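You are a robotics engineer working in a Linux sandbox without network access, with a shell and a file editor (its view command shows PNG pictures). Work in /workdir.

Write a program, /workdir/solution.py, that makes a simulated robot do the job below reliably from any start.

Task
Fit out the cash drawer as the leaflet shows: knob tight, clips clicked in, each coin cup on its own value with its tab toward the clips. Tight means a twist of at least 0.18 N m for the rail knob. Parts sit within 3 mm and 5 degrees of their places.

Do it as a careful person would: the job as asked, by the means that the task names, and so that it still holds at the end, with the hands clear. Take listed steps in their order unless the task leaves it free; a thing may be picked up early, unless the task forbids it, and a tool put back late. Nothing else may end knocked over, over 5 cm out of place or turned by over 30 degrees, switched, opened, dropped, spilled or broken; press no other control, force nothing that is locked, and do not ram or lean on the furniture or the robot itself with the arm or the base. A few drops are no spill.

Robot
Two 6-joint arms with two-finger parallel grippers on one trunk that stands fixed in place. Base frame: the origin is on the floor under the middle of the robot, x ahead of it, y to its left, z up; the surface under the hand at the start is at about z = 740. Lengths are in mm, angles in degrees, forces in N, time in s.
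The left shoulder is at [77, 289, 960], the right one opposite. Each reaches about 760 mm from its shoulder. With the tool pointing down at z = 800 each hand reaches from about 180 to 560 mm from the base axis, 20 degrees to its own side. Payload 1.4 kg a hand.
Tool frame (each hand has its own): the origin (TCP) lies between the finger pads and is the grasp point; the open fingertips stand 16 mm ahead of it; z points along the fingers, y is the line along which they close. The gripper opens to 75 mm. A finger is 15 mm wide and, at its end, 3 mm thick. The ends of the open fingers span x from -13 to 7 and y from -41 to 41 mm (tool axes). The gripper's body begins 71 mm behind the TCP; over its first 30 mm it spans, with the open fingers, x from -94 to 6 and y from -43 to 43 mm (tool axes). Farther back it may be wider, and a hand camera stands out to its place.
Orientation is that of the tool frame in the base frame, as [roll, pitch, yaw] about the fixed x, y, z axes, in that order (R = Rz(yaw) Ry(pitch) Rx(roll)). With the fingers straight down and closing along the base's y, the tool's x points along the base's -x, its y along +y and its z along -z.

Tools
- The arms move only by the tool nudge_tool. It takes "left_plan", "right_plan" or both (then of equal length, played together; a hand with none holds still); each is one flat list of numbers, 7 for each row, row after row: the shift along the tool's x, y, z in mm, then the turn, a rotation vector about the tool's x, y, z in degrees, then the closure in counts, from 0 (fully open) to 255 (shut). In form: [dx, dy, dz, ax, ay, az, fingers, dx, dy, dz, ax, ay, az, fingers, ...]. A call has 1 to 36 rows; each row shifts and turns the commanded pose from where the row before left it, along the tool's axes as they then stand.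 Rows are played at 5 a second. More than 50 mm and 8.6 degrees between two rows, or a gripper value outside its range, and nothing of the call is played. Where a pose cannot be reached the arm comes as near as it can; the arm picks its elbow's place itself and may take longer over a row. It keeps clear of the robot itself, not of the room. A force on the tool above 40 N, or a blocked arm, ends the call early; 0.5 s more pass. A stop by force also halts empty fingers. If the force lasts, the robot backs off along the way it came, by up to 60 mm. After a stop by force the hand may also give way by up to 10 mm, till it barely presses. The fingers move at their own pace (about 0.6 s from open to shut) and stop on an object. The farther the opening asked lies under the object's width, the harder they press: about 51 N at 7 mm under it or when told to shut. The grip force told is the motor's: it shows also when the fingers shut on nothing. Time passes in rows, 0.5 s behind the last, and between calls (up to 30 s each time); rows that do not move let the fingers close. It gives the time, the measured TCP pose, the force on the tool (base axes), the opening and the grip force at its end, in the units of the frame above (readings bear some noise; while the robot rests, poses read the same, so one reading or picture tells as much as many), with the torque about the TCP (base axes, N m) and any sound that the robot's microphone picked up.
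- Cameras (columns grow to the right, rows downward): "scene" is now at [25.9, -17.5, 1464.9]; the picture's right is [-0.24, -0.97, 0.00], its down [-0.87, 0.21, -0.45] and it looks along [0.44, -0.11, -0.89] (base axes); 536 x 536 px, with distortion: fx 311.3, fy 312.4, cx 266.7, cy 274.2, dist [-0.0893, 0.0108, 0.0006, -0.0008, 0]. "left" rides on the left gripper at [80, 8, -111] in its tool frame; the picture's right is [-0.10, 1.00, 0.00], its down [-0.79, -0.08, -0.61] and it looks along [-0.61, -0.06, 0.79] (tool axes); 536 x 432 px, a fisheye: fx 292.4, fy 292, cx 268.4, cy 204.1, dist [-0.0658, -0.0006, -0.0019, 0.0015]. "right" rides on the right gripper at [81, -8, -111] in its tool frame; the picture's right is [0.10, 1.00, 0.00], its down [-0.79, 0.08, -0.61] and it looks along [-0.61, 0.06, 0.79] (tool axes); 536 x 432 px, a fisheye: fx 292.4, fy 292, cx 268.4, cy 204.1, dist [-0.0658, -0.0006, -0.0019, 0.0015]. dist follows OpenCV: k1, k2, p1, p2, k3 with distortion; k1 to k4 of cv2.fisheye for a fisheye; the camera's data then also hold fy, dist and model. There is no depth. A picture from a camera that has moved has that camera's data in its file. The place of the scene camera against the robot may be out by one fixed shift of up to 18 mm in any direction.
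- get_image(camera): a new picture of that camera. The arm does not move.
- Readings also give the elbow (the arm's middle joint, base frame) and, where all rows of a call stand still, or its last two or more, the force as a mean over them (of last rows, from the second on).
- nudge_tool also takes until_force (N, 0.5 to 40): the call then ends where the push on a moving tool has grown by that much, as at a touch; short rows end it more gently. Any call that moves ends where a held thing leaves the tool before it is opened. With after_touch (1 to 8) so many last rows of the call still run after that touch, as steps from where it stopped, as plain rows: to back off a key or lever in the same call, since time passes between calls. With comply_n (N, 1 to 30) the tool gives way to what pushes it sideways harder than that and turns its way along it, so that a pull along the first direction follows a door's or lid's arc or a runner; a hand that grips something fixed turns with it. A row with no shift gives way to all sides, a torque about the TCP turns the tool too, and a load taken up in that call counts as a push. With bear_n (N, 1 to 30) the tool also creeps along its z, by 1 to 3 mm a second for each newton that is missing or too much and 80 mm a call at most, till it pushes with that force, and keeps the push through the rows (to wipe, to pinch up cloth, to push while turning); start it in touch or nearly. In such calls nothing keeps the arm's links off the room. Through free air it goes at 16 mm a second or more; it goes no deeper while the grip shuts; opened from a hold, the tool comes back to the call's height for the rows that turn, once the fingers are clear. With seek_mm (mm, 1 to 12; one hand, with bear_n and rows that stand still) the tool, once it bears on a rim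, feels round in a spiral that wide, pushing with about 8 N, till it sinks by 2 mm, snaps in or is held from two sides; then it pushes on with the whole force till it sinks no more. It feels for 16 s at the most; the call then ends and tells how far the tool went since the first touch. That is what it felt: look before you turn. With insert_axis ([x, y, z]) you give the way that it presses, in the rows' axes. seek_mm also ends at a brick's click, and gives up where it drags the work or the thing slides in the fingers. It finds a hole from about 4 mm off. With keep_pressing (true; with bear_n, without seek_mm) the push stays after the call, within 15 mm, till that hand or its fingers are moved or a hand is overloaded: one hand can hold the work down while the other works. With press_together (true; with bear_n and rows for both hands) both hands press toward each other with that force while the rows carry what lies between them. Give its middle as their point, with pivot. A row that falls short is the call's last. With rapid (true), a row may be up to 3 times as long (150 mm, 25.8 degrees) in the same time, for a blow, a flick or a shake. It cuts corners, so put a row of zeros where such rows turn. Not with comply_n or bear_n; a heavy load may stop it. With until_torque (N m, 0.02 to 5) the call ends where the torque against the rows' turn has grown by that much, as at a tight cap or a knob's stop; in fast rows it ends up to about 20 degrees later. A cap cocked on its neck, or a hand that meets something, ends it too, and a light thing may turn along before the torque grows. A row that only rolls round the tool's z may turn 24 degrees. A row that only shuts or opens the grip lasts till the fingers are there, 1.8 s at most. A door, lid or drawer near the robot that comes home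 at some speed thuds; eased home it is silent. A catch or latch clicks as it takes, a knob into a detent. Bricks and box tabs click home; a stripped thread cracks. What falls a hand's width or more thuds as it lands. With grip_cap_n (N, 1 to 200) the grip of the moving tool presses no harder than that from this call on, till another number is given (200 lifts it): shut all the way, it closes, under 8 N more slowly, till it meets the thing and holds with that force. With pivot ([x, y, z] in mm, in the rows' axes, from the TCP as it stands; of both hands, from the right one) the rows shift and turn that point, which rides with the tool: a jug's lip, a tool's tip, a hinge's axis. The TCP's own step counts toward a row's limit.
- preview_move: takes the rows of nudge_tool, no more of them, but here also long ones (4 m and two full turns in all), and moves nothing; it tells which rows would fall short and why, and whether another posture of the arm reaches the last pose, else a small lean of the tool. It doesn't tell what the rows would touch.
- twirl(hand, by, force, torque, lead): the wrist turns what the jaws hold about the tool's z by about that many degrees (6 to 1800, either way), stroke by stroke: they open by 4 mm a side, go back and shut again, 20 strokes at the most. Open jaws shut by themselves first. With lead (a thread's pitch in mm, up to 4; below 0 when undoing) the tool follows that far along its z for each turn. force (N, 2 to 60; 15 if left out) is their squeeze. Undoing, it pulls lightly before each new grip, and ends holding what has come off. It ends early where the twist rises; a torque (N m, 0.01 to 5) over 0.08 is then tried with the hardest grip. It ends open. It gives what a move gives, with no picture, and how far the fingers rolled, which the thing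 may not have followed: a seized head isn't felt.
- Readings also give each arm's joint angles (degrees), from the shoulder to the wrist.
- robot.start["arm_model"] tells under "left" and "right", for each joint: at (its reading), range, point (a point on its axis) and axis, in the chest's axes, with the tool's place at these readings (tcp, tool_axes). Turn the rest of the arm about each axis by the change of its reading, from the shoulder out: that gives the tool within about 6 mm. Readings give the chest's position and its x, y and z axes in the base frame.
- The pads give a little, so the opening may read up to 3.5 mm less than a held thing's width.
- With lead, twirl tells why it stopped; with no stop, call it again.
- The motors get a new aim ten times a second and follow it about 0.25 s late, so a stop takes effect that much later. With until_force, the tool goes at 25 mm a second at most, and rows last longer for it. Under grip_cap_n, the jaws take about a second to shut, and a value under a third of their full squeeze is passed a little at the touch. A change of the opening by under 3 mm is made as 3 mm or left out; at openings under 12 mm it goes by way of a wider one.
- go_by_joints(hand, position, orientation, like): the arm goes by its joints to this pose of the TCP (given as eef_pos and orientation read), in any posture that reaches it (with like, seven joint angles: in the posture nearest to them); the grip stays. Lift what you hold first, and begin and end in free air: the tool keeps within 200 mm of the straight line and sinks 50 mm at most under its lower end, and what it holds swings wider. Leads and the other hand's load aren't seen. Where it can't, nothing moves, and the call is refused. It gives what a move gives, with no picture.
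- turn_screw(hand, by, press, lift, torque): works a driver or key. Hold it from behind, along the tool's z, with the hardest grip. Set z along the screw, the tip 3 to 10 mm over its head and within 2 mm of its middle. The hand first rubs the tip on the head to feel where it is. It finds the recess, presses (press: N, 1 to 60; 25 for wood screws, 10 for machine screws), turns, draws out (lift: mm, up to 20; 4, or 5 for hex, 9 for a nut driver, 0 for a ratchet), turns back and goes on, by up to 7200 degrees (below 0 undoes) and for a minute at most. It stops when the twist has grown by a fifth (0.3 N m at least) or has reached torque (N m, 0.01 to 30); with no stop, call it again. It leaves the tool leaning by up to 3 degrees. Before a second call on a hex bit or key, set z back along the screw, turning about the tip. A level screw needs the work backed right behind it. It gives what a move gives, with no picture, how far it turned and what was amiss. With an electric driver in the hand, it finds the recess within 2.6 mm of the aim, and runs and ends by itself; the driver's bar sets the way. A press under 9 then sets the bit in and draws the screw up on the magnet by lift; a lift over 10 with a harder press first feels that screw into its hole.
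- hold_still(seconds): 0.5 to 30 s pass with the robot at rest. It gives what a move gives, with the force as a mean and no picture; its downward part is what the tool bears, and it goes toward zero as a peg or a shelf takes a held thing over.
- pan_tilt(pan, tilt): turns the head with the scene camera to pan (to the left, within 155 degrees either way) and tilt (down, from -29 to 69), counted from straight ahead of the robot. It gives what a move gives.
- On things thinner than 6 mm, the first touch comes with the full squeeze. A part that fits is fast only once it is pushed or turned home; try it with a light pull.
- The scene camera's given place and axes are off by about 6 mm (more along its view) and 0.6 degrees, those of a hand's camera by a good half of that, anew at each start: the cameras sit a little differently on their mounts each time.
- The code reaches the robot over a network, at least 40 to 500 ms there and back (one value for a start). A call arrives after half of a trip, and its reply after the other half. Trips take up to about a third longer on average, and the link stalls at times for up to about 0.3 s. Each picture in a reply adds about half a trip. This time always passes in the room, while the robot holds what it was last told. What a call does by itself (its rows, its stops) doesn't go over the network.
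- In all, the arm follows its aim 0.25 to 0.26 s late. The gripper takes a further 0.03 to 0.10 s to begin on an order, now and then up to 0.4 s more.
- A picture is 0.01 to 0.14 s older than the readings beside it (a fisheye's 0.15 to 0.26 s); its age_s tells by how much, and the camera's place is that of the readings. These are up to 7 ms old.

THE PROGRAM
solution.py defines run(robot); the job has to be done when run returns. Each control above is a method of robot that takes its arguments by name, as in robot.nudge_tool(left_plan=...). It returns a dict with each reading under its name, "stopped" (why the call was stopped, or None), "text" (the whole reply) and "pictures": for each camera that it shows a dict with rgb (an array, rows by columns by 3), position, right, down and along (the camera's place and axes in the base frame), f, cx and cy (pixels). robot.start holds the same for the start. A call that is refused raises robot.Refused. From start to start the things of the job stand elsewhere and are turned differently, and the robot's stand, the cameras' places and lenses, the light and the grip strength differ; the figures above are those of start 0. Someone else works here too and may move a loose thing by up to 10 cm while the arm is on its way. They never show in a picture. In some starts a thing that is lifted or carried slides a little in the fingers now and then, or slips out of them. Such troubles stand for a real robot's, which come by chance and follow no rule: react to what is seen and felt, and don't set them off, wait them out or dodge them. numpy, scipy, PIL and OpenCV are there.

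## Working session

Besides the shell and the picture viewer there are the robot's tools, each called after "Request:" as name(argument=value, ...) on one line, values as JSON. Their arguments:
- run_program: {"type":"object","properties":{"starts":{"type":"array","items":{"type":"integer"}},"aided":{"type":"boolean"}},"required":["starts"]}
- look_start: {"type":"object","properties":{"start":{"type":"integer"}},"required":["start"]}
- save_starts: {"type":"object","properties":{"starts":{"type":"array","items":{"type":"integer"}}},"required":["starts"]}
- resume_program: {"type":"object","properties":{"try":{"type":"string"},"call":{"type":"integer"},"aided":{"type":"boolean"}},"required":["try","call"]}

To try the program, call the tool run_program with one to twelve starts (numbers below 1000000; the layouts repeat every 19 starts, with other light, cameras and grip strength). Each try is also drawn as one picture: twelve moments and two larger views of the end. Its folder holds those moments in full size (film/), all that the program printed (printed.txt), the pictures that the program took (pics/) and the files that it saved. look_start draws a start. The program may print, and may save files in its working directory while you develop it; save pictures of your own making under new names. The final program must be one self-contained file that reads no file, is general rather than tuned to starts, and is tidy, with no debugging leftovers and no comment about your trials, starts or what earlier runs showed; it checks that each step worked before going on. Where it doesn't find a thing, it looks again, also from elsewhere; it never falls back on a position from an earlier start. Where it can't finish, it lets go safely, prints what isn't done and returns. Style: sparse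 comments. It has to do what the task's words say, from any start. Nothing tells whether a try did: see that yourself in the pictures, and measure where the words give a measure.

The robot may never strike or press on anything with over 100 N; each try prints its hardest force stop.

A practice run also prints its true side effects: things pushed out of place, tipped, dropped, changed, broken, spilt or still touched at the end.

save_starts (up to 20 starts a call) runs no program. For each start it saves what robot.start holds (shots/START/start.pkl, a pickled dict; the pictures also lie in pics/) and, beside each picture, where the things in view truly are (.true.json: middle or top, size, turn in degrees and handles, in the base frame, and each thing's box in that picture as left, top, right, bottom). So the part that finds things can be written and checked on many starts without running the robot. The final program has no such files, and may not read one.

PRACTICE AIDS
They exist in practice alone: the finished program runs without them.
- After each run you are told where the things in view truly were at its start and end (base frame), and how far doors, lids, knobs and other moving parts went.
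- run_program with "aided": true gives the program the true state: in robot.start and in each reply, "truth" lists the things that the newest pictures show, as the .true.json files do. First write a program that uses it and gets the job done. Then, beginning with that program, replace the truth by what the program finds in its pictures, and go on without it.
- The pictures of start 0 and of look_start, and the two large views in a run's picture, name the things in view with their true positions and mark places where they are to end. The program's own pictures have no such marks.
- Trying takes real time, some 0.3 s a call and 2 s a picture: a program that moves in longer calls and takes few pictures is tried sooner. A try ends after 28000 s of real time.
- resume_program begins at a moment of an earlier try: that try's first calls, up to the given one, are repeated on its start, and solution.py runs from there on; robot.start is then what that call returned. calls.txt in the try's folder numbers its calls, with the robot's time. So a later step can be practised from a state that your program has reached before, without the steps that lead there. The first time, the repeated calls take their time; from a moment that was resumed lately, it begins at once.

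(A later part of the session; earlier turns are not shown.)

View /workdir/runs/029_start29/film.png

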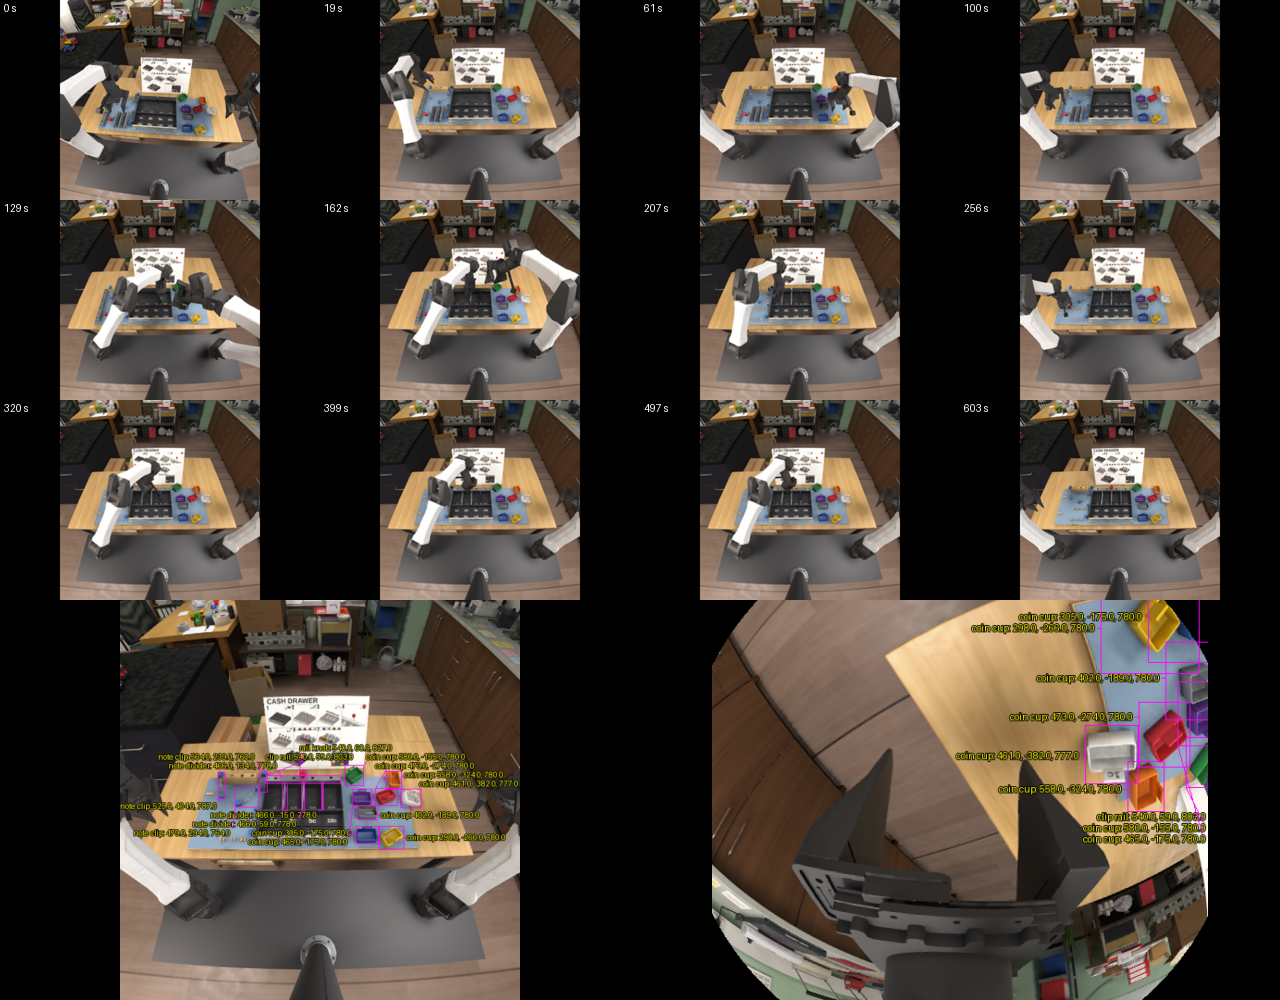

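```bash
cd /workdir; ls dev; wc -l dev/*.py; cat mk.sh; cat dev/k0.py dev/g0.py
```

```text
a0.py
a1.py
base0.py
c1.py
dbg.py
e1.py
e10.py
e11.py
e2.py
e3.py
e4.py
e5.py
e6.py
e7.py
e8.py
e9.py
g0.py
g0_old.txt
glyph.py
k0.py
k1.py
k2.py
m0.py
m1.py
main.py
p0.py
s1.py
s2.py
s3.py
v0.py
    54 dev/a0.py
   218 dev/a1.py
    26 dev/base0.py
   256 dev/c1.py
    82 dev/dbg.py
    14 dev/e1.py
    25 dev/e10.py
    32 dev/e11.py
    26 dev/e2.py
    31 dev/e3.py
    35 dev/e4.py
    55 dev/e5.py
    23 dev/e6.py
    21 dev/e7.py
     8 dev/e8.py
    12 dev/e9.py
   328 dev/g0.py
    26 dev/glyph.py
   122 dev/k0.py
    66 dev/k1.py
    71 dev/k2.py
   133 dev/m0.py
    49 dev/m1.py
    17 dev/main.py
   357 dev/p0.py
   259 dev/s1.py
   172 dev/s2.py
   144 dev/s3.py
   342 dev/v0.py
  3004 total
#!/bin/bash
cd /workdir/dev; cat k0.py k1.py v0.py k2.py glyph.py m0.py m1.py p0.py g0.py a1.py c1.py $(ls s?.py 2>/dev/null) dbg.py "$@" > ../solution.py; cd ..; python -m py_compile solution.py
import functools
import math
import time
import numpy as np
import cv2
from scipy.optimize import linprog, nnls
from scipy.spatial.transform import Rotation

X, Y, Z = np.eye(3)
DOWN = np.diag([-1.0, 1.0, -1.0])


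def rot(v):
    return cv2.Rodrigues(np.radians(np.asarray(v, float)))[0]


def rotvec(R):
    return Rotation.from_matrix(R).as_rotvec(degrees=True)


def rx(a):
    c, s = math.cos(math.radians(a)), math.sin(math.radians(a))
    return np.array([[1, 0, 0], [0, c, -s], [0, s, c]])


def ry(a):
    c, s = math.cos(math.radians(a)), math.sin(math.radians(a))
    return np.array([[c, 0, s], [0, 1, 0], [-s, 0, c]])


def rz(a):
    c, s = math.cos(math.radians(a)), math.sin(math.radians(a))
    return np.array([[c, -s, 0], [s, c, 0], [0, 0, 1]])


def pose(p=(0, 0, 0), R=None):
    T = np.eye(4)
    T[:3, 3] = p
    if R is not None:
        T[:3, :3] = R
    return T


def inv(T):
    return pose(-T[:3, :3].T @ T[:3, 3], T[:3, :3].T)


def apply(T, P):
    return np.asarray(P, float) @ T[:3, :3].T + T[:3, 3]


def shifted(T, d):
    T = T.copy()
    T[..., :3, 3] += d
    return T


def unit(v):
    return np.asarray(v, float) / np.linalg.norm(v)


def wrap(a):
    return (a + 180.0) % 360.0 - 180.0


def heading(v):
    return math.degrees(math.atan2(v[1], v[0]))


def gap_between(A, B):
    c = (np.trace(A[:3, :3].T @ B[:3, :3]) - 1) / 2
    return float(np.linalg.norm(A[:3, 3] - B[:3, 3])), math.degrees(math.acos(max(-1, min(1, c))))


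def blend(A, B, t):
    return pose(A[:3, 3] + t * (B[:3, 3] - A[:3, 3]), A[:3, :3] @ rot(t * rotvec(A[:3, :3].T @ B[:3, :3])))


def hand_down(yaw=0.0, pitch=0.0, roll=0.0):
    """Fingers down; the camera looks toward yaw, and pitch swings the fingertips that way."""
    return rz(yaw) @ ry(-pitch) @ rx(roll) @ DOWN


UPPER, FORE, FORE_RISE, WRIST = 264.0, 245.0, 60.0, 74.0
TCP_FROM_WRIST = np.array([44.0, 0.0, 166.3])
LOW = np.array([-140.0, -88, 2, -88, -88, -118])
HIGH = np.array([140.0, 118, 175, 88, 88, 118])


def forward(side, q):
    """q: base yaw, shoulder, elbow, wrist pitch, wrist yaw, roll, alike for both arms."""
    R0 = rz(q[0])
    p = np.array([60.0, 300.0 * side, 960.0]) + R0 @ (20 * X + ry(q[1]) @ (UPPER * Z))
    p = p + R0 @ ry(q[1] + q[2] - 90) @ np.array([FORE, 0, FORE_RISE])
    R = R0 @ ry(q[1] + q[2] + q[3] - 180)
    p = p - R @ (WRIST * Z)
    R = R @ rx(q[4]) @ rz(q[5]) @ DOWN
    return pose(p + R @ TCP_FROM_WRIST, R)


def inverse(side, T):
    """Joint angles for one tool pose or an array of them; NaN where the arm is too short."""
    R = T[..., :3, :3]
    w = T[..., :3, 3] - R @ TCP_FROM_WRIST - (60.0, 300.0 * side, 960.0)
    yaw = np.arctan2(w[..., 1], w[..., 0])
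    c, s = np.cos(yaw)[..., None], np.sin(yaw)[..., None]
    ahead, across = c * R[..., 0, :] + s * R[..., 1, :], c * R[..., 1, :] - s * R[..., 0, :]
    lean = np.arctan2(-ahead[..., 2], -R[..., 2, 2])
    sway, roll = np.arcsin(np.clip(across[..., 2], -1, 1)), np.arctan2(-across[..., 0], across[..., 1])
    r, h = np.hypot(w[..., 0], w[..., 1]) - 20 + WRIST * np.sin(lean), w[..., 2] + WRIST * np.cos(lean)
    fore = math.hypot(FORE, FORE_RISE)
    c = (r * r + h * h - UPPER ** 2 - fore ** 2) / (2 * UPPER * fore)
    bend = np.arccos(np.where(np.abs(c) < 1, c, np.nan))
    shoulder = np.arctan2(r, h) - np.arctan2(fore * np.sin(bend), UPPER + fore * np.cos(bend))
    elbow = bend + math.atan2(FORE_RISE, FORE)
    return wrap(np.degrees(np.stack([yaw, shoulder, elbow, lean + np.pi - shoulder - elbow, sway, roll], -1)))


def slack(q):
    """Degrees left to the nearest joint limit or to the stretched elbow; below 0 is out of reach."""
    least = np.minimum(np.minimum(q - LOW, HIGH - q).min(-1), (q[..., 2] - 23) / 2)
    return np.where(np.isnan(least), -99.0, least)


def pinches(kind):
    """Where two fingers can take a part: point, closing axis, width, depths of the tips past the point, cost."""
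    if kind == "divider":
        yield from (((x, 0, 19.5), Y, 3.9, (3, -7), abs(x) / 40) for x in (0, 25, -25, 50, -50))
        yield from (((x, 0, 19.5), Z, 39, (0.9,), 1.0) for x in (0, 48, -48))
    elif kind == "rail":
        yield from (((x, 0, 5), Y, 27.8, (3.5, 1.7, 0), abs(x) / 25) for x in range(-90, 91, 15))
        for a in (4, -4, 8, -8, 12, -12):
            yield from (((x, 0, 5), rx(a) @ Y, 28.8, (1, -1), 1 + abs(a) / 4 + abs(x) / 25) for x in range(-45, 46, 15))
    elif kind == "knob":
        yield from (((0, 0, 19.5), rz(a) @ X, 26, (6, 3), 0.0) for a in range(0, 180, 15))
        yield from (((0, 0, 4.5), rz(a) @ X, 15.6, (3.5,), 0.7) for a in range(0, 180, 30))
        yield (0, 0, 12.9), Z, 25.8, (4,), 1.0
    elif kind == "clip":
        yield (0, 0, 9), Y, 16.9, (6, 3.5, 1), 0.0
        yield from (((-78.3, 0, -40), ry(a) @ X, 9.9, (6, 2, -1), 1.0) for a in range(0, 180, 15))
        yield (-78.3, 0, -40), Y, 20.8, (3, 0.5), 1.6
        yield (0, 0, 4.7), Z, 25.4, (4, 0.5), 1.2
        yield from (((-26.1 - 52.2 * t, 0, 10.3 - 50.3 * t), unit((-50.3, 0, 52.2)), 1.9, (7.4,), 2.4) for t in (0.3, 0.55, 0.75))
    else:
        yield from (((21.4, y, 43), X, 3.5, (8, 4), abs(y) / 30) for y in (0, 7, -7))
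        yield (21.4, 0, 42), Y, 31.6, (7, 3), 0.5
        yield from (((x, y, 22), Y, 2.5, (6, 1), 0.5) for x in (0, 7, -7) for y in (33.7, -33.7))
        yield from (((-21.6, y, 22), X, 2.5, (6, 1), 0.5) for y in (0, 16, -16))
        yield from (((0, y, 17), X, 45.6, (5,), 0.6) for y in (0, 24, -24))
        yield from (((x, y, 14.75), Z, 29.5, (5,), 1.0) for x, y in ((-19, 0), (0, 31), (0, -31)))


@functools.cache
def grasps_of(kind):
    """Poses of the hand in a part's frame, with their widths and costs: each pinch from every side and both ways round."""
    rows = []
    for point, axis, width, depths, cost in pinches(kind):
        first = unit(np.cross(axis, Y if abs(axis[1]) < 0.9 else X))
        for angle in np.arange(0, 360, 7.5):
            z = rot(axis * angle) @ first
            for y in (axis, -axis):
                R = np.c_[np.cross(y, z), y, z]
                rows += [(pose(point + z * (depth - 16), R), width, cost + 0.3 * k) for k, depth in enumerate(depths)]
    return [np.array(column) for column in zip(*rows)]


def rough_grasps(thing):
    """Grasps that only bring a lump of a small part between the pads, however the hand stands to its faces."""
    lumps = [(KNOB.hulls[0], 40, 0)] * (thing.part is KNOB)
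    if thing.part is CLIP:
        lumps = [(np.vstack(CLIP.hulls[::2]), 40, 0), (CLIP.hulls[1], 40, 0)]
        lumps += [(np.array([(-26.1 - 52.2 * u, y, 10.3 - 50.3 * u) for u in (t - 0.1, t + 0.1) for y in (6, -6)]), 8, 1.9)
                  for t in (0.15, 0.35, 0.6)]
    turns = np.array([hand_down(yaw, tilt) @ rz(spin) for tilt in range(4, 53, 6) for yaw in range(0, 360, 15 if tilt > 12 else 45)
                      for spin in range(0, 360, 10)])
    turns = turns[np.abs(turns[:, 2, 1]) < 0.55]
    slant, turns = np.abs(turns[:, 2, 1]), thing.T[:3, :3].T @ turns
    columns = [[np.zeros((0, 4, 4))], [[]], [[]]]
    for lump, widest, wire in lumps:
        local = lump @ turns
        middle, width = (local.min(1) + local.max(1)) / 2, np.ptp(local[..., 1], axis=1)
        for depth in (4, 0):
            for off in (0,) if wire else (0, 3, -3):
                G = np.tile(HERE, (len(turns), 1, 1))
                G[:, :3, :3], G[:, :3, 3] = turns, (turns @ (middle + (off, 0, depth - 16))[..., None])[..., 0]
                for column, value in zip(columns, (G, width + wire, 3 + 2 * slant + abs(off) / 6 - depth / 8 + wire / 3)):
                    column.append(value[width < widest])
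    return [np.concatenate(column) for column in columns]


class Hold:
    """One grasp G at one pose T of the part, with the opening and the way by which the fingers come and go."""

    def __init__(self, arm, index, G, width, T, cost, gap=None, way=Z, rough=False):
        self.arm, self.index, self.G, self.width, self.T, self.W = arm, index, G, width, T, T @ G
        self.cost, self.gap, self.way, self.rough = cost, gap or min(75.0, width + 16), way, rough


def strain(arm, W, press=0.0, steepest=62.0, rise=30.0):
    """Cost of hand poses for an arm that also has to rise from them and press below them; inf if it can't."""
    cost = np.full(W.shape[:-2], np.inf)
    tilt = np.degrees(np.arccos(np.clip(-W[..., 2, 2], -1, 1)))
    fit = tilt < steepest
    joints = [arm.posture.joints(shifted(W[fit], Z * up)) for up in dict.fromkeys((0, -press, rise))]
    least = np.min([slack(q) for q in joints], 0)
    cost[fit] = np.where(least > 2.5, (tilt[fit] / steepest) ** 2 * 1.5 + 1.5 * np.maximum(0, 1 - least / 12)
                         + np.abs(joints[0][:, 5]) / 300, np.inf)
    return cost


def room(model, T, W, width, others):
    """Cost, opening and way for fingers that are to reach W beside these bodies, or None."""
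    own = [(model, T)]
    if clearance(hand_at(W, width + 1.6), own, 1) < 0.1 or clearance(hand_at(W, width), others, 1) < 0.6:
        return None
    plumb = Z - W[:3, 1] * W[2, 1]
    ways = [unit(plumb), -W[:3, 2]] if plumb @ -W[:3, 2] > 0.3 else [-W[:3, 2]]
    found = []
    for spare in (16, 9):
        gap = min(75.0, max(width + spare, 13.0))
        free = clearance(hand_at(W, gap), others, 5)
        for way in ways if free > 0.6 else ():
            least = 5.0
            for back in (0, 7, 16, 28, 45):
                hand = hand_at(shifted(W, way * back), gap)
                least = clearance(hand, own + others if back else own, least)
                if least < 1.2:
                    break
            else:
                found.append((0.12 * (5 - free) + 0.3 * (5 - least) + 0.02 * (16 - spare), gap, way))
                break
        if found and found[0][0] < 0.3:
            break
    return min(found, key=lambda f: f[0], default=None)


def apart(part, take, put):
    """How near the fingers of two hands come while one takes the part from the other; below 0 they collide."""
    least = 30.0
    for first, second in ((0, 0), (0, 15), (15, 0), (0, 40), (40, 0)):
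        one = hand_at(take.G @ pose((0, 0, -first)), take.width + 12 * (second == 0))
        two = hand_at(put.G @ pose((0, 0, -second)), put.width + 16 * (first == 0))
        least = clearance(one, two, least)
        if least < 5 or clearance(one[2:], two[2:], 20) < 20 or clearance(one[:2] + two[:2], [(part.model, HERE)], 1) < -1:
            return -1.0
    return least


PLACES = np.array([(x, s * y, 0.0) for x in range(-135, 136, 18) for y in range(190, 407, 18) for s in (1, -1)])
MEETINGS = np.array([pose((x, y, z), rz(yaw) @ rx(roll) @ ry(dip)) for dip in range(30, 151, 15) for yaw in range(-40, 41, 20)
                     for roll in range(-40, 41, 20) for x in (320, 390) for y in (0, 70, -70) for z in (900, 960)])


class Leg:
    """A thing's way from one hold to the next: to its goal or only to a stop, by one hand or passed on at a meeting."""

    def __init__(self, take, put, final, meeting=None):
        self.take, self.put, self.final, self.meeting = take, put, final, meeting


class Planner:
    """Finds how a thing gets from where it is to one of some goal poses, each with a fee."""

    def __init__(self, cell, thing, goals, fees=0.0, shunned=()):
        self.cell, self.arms, self.thing, self.part = cell, cell.arms, thing, thing.part
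        self.goals, self.fees, self.others, self.rooms = goals, fees, cell.standing(thing), {}
        self.rise, self.press = {"divider": (50, 8), "knob": (20, 8), "clip": (20, 22)}.get(self.part.kind, (30, 6))
        self.relief = Relief([body for body in self.others if body[0].radius < 200 or body[0] in (BOARD, DRAWER)])
        self.G, self.width, self.base = grasps_of(self.part.kind)
        self.exact = np.arange(len(self.G))
        self.firm = np.flatnonzero(self.base < (0.95 if self.part in (CLIP, KNOB) else 99))
        self.rough = self.add(*rough_grasps(thing))
        here = thing.T @ self.G
        for W in shunned:
            near = np.linalg.norm(here[:, :3, 3] - W[:3, 3], axis=1) < 12
            self.base = self.base + 1.5 * (near & (np.einsum("nij,ij->n", here[:, :3, :3], W[:3, :3]) > 2.7))

    def add(self, G, width, base):
        self.G, self.width, self.base = (np.concatenate(pair) for pair in zip((self.G, self.width, self.base), (G, width, base)))
        return np.arange(len(self.G) - len(G), len(self.G))

    def strains(self, poses, among, press=0.0):
        """By arm, grasp and pose; inf also where the fingers plainly stick in the ground."""
        W = np.array(poses)[None] @ self.G[among][:, None]
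        rise = self.rise if poses is self.goals or self.thing.at_home else 6
        costs = np.array([strain(arm, W, press, rise=rise) for arm in self.arms])
        g, k = np.nonzero(np.isfinite(costs).any(0))
        tips = np.array([(x, s, z) for z, x0, x1, _ in FINGER[:3] for x in (x0, x1) for s in (1, -1)])
        tips = tips * np.stack([1 + 0 * g, self.width[among][g] / 2 + 7, 1 + 0 * g], -1)[:, None]
        P = np.einsum("nij,nkj->nki", W[g, k, :3, :3], tips) + W[g, k, None, :3, 3]
        stuck = (self.relief.at(P, True) > P[..., 2]).any(1)
        costs[:, g[stuck], k[stuck]] = np.inf
        return costs

    def hold(self, a, index, T, cost):
        G, width, key = self.G[index], self.width[index], (index, T.tobytes())
        if key not in self.rooms:
            self.rooms[key] = room(self.part.model, T, T @ G, width, self.others)
        if self.rooms[key]:
            extra, gap, way = self.rooms[key]
            free = min(self.arms[a].deck_room(shifted(T @ G, way * back), gap) for back in (0, 30))
            if free > 8:
                return Hold(self.arms[a], index, G, width, T, cost + extra + (28 - free) ** 2 / 60, gap, way, index >= len(self.exact))

    def holds(self, poses, among, press=0.0, fees=0.0, most=120):
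        """Holds that work at any of these poses, cheapest first; one for each arm and grasp."""
        if not len(poses):
            return []
        costs = self.strains(poses, among, press) + self.base[among, None] + fees
        found, known = {}, len(self.rooms)
        for flat in np.argsort(costs, axis=None):
            a, g, k = np.unravel_index(flat, costs.shape)
            if np.isinf(costs[a, g, k]) or len(found) >= most or len(self.rooms) - known > 4000:
                break
            if (a, g) not in found and (hold := self.hold(a, among[g], poses[k], costs[a, g, k])):
                found[a, g] = hold
        return sorted(found.values(), key=lambda h: h.cost)

    def carry(self):
        """The best leg by which one hand takes the thing straight to a goal."""
        first = self.strains([self.thing.T], self.firm) + self.base[self.firm, None]
        usable = np.isfinite(first).any((0, 2))
        among, first = self.firm[usable], first[:, usable]
        last = self.strains(self.goals, among, self.press) + self.fees
        total, best, known = first + last, (np.inf, None), len(self.rooms)
        for flat in np.argsort(total, axis=None)[:20000]:
            a, g, k = np.unravel_index(flat, total.shape)
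            if total[a, g, k] >= best[0] - 0.1 or len(self.rooms) - known > (250 if best[1] else 1500):
                break
            take = self.hold(a, among[g], self.thing.T, first[a, g, 0])
            put = take and self.hold(a, among[g], self.goals[k], last[a, g, k])
            if put and take.cost + put.cost < best[0]:
                best = take.cost + put.cost, Leg(take, put, True)
        return best[1]

    def meeting(self, take, put):
        """Cost and pose of the thing at which one hand can pass it to the other."""
        left, right = (take.G, put.G)[::take.arm.side]
        across = unit(right[:3, 2] - left[:3, 2])
        ahead = left[:3, 2] + right[:3, 2]
        ahead = unit(ahead if np.linalg.norm(ahead) > 0.05 else left[:3, 0])
        frame = pose((left[:3, 3] + right[:3, 3]) / 2, np.c_[ahead, across, np.cross(ahead, across)])
        poses = self.cell.trunk[1] @ MEETINGS @ inv(frame)
        wrists = [(poses @ G @ np.r_[-TCP_FROM_WRIST, 1])[:, 1] for G in (left, right)]
        costs = np.where(wrists[0] - wrists[1] > 150, np.abs(MEETINGS[:, 1, 3]) / 300, np.inf)
        for hold in (take, put):
            for back in (0, 50):
                fit = np.isfinite(costs)
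                costs[fit] += strain(hold.arm, poses[fit] @ hold.G @ pose((0, 0, -back)), 0, 100, 0) / 2
        for k in np.argsort(costs)[:6]:
            hands = [body for hold in (take, put) for body in hand_at(poses[k] @ hold.G @ pose((0, 0, -20)), 40)]
            if np.isfinite(costs[k]) and clearance(hands + [(self.part.model, poses[k])], self.others, 15) >= 15:
                return costs[k], poses[k]
        return np.inf, None

    def pass_on(self, takes, puts):
        """The best leg that takes the thing with one hand and puts it with the other."""
        pairs = []
        for take in takes:
            for put in puts:
                angle = math.degrees(math.acos(np.clip(take.G[:3, 2] @ put.G[:3, 2], -1, 1)))
                span = np.linalg.norm(apply(take.G, 12 * Z) - apply(put.G, 12 * Z))
                if take.arm is not put.arm and angle > 50 and span > 12:
                    pairs.append((take.cost + put.cost + ((angle - 100) / 60) ** 2 + 20 / span, take, put))
        best, met = (np.inf, None), 0
        for hope, take, put in sorted(pairs, key=lambda p: p[0])[:1200]:
            if hope >= best[0] - 1.5 or met > (20 if best[1] else 100):
                break
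            if (tips := apart(self.part, take, put)) > 0:
                met += 1
                cost, M = self.meeting(take, put)
                if (cost := hope + cost + 0.05 * (30 - tips)) < best[0]:
                    best = cost, Leg(take, put, True, M)
        return best[1]

    def stops(self):
        """Poses in which the thing can be set down on a free part of the mat, with a fee for each."""
        poses, fees = HOMES[RAIL] * (self.part is RAIL), [0] * (self.part is RAIL)
        for rest, fee in self.part.stands:
            P = self.part.model.corners @ rest.T
            low, high, hull = P.min(0), P.max(0), cv2.convexHull(P[:, :2].astype(np.float32))
            foot = np.array([(x, y, low[2]) for x in np.arange(low[0] - 10, high[0] + 14, 5) for y in np.arange(low[1] - 10, high[1] + 14, 5)
                             if cv2.pointPolygonTest(hull, (x, y), True) > -11])
            for yaw in range(0, 360, 20):
                T = pose(R=rz(yaw)) @ pose(-np.r_[(low + high)[:2] / 2, low[2]])
                free = np.flatnonzero((self.relief.at(PLACES[:, None] + apply(T, foot)) == 0).all(1))
                free = free[::1 + len(free) // 16]
                poses += [shifted(T @ pose(R=rest), p) for p in PLACES[free]]
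                fees += [fee] * len(free)
        return poses, np.array(fees)

    def by_way_of(self, takes, stops, fees, onward):
        """The first leg of the best way that sets the thing down, to be taken up anew by one of the onward holds."""
        if not (stops and takes and onward):
            return None
        legs, tipped = [], np.array(stops)[:, 2, :3] @ self.thing.T[2, :3] < 0.8
        for holds in (takes, onward):
            arms = [self.arms.index(h.arm) for h in holds]
            costs = self.strains(stops, np.array([h.index for h in holds]), 3)[arms, np.arange(len(holds))]
            costs += 4 * np.outer([h.rough for h in holds], tipped)
            legs.append((holds, arms, costs, costs + np.array([h.cost for h in holds])[:, None]))
        fees = fees + np.zeros(len(stops))
        hope, best, known = legs[0][3].min(0) + legs[1][3].min(0) + fees, (np.inf, None), len(self.rooms)
        for k in np.argsort(hope):
            if hope[k] >= best[0] - 0.2 or len(self.rooms) - known > (200 if best[1] else 1200):
                break
            pairs = []
            for holds, arms, costs, totals in legs:
                order = [i for i in np.argsort(totals[:, k])[:12] if np.isfinite(totals[i, k])]
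                tried = ((holds[i], self.hold(arms[i], holds[i].index, stops[k], costs[i, k])) for i in order)
                pairs.append(next((pair for pair in tried if pair[1]), None))
            if all(pairs) and (cost := sum(h.cost for pair in pairs for h in pair) + fees[k]) < best[0]:
                best = cost, Leg(*pairs[0], False)
        return best[1]

    def givers(self, puts):
        """Holds from which the other hand is likely to get the thing for one of these."""
        found = []
        for arm in self.arms:
            for put in [put for put in puts if put.arm is not arm][:1]:
                G = self.G[self.exact]
                span = np.linalg.norm((G @ (0, 0, 12, 1))[:, :3] - apply(put.G, 12 * Z), axis=1)
                for index in np.flatnonzero((span > 60) & (np.abs(G[:, :3, 2] @ put.G[:3, 1]) > 0.99))[::3]:
                    found.append(Hold(arm, index, G[index], self.width[index], HERE, self.base[index] + put.cost + 2.5))
        return found

    def plan(self, arm=None, afresh=False):
        """The next leg, or None. arm is the one that holds the thing, if any; afresh asks for a stop and a new grasp."""
        if arm:
            among = self.add([inv(arm.grip)], [arm.width + 2.5], [0.0])
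            takes = [Hold(arm, among[0], self.G[-1], self.width[-1], self.thing.T, 0.0)]
            puts = self.holds(self.goals, among, self.press, self.fees) if not afresh else []
            leg = next((Leg(takes[0], put, True) for put in puts if put.arm is arm), None)
        else:
            leg = self.carry()
        if leg:
            return leg
        takes = takes if arm else self.holds([self.thing.T], self.exact)
        firsts = sorted(takes + ([] if arm else self.holds([self.thing.T], self.rough, most=60)), key=lambda h: h.cost)[:60]
        puts = self.holds(self.goals, self.firm, self.press, self.fees, 60)
        if self.part is CLIP and not afresh:
            leg = self.by_way_of([h for h in takes if self.base[h.index] < 0.95], self.cell.free_sockets(), 0.0, puts)
        if self.part.kind != "cup" and not afresh:
            leg = leg or self.pass_on(takes, puts)
        if leg:
            return leg
        stops, fees = self.stops()
        return (self.by_way_of(firsts, stops, fees, puts + self.givers(puts))
                or not afresh and self.pass_on(takes, self.holds(self.goals, self.firm, self.press, self.fees, 300))
                or self.by_way_of(firsts, stops, fees, self.holds(stops[:40:4], self.exact, most=200)))
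```

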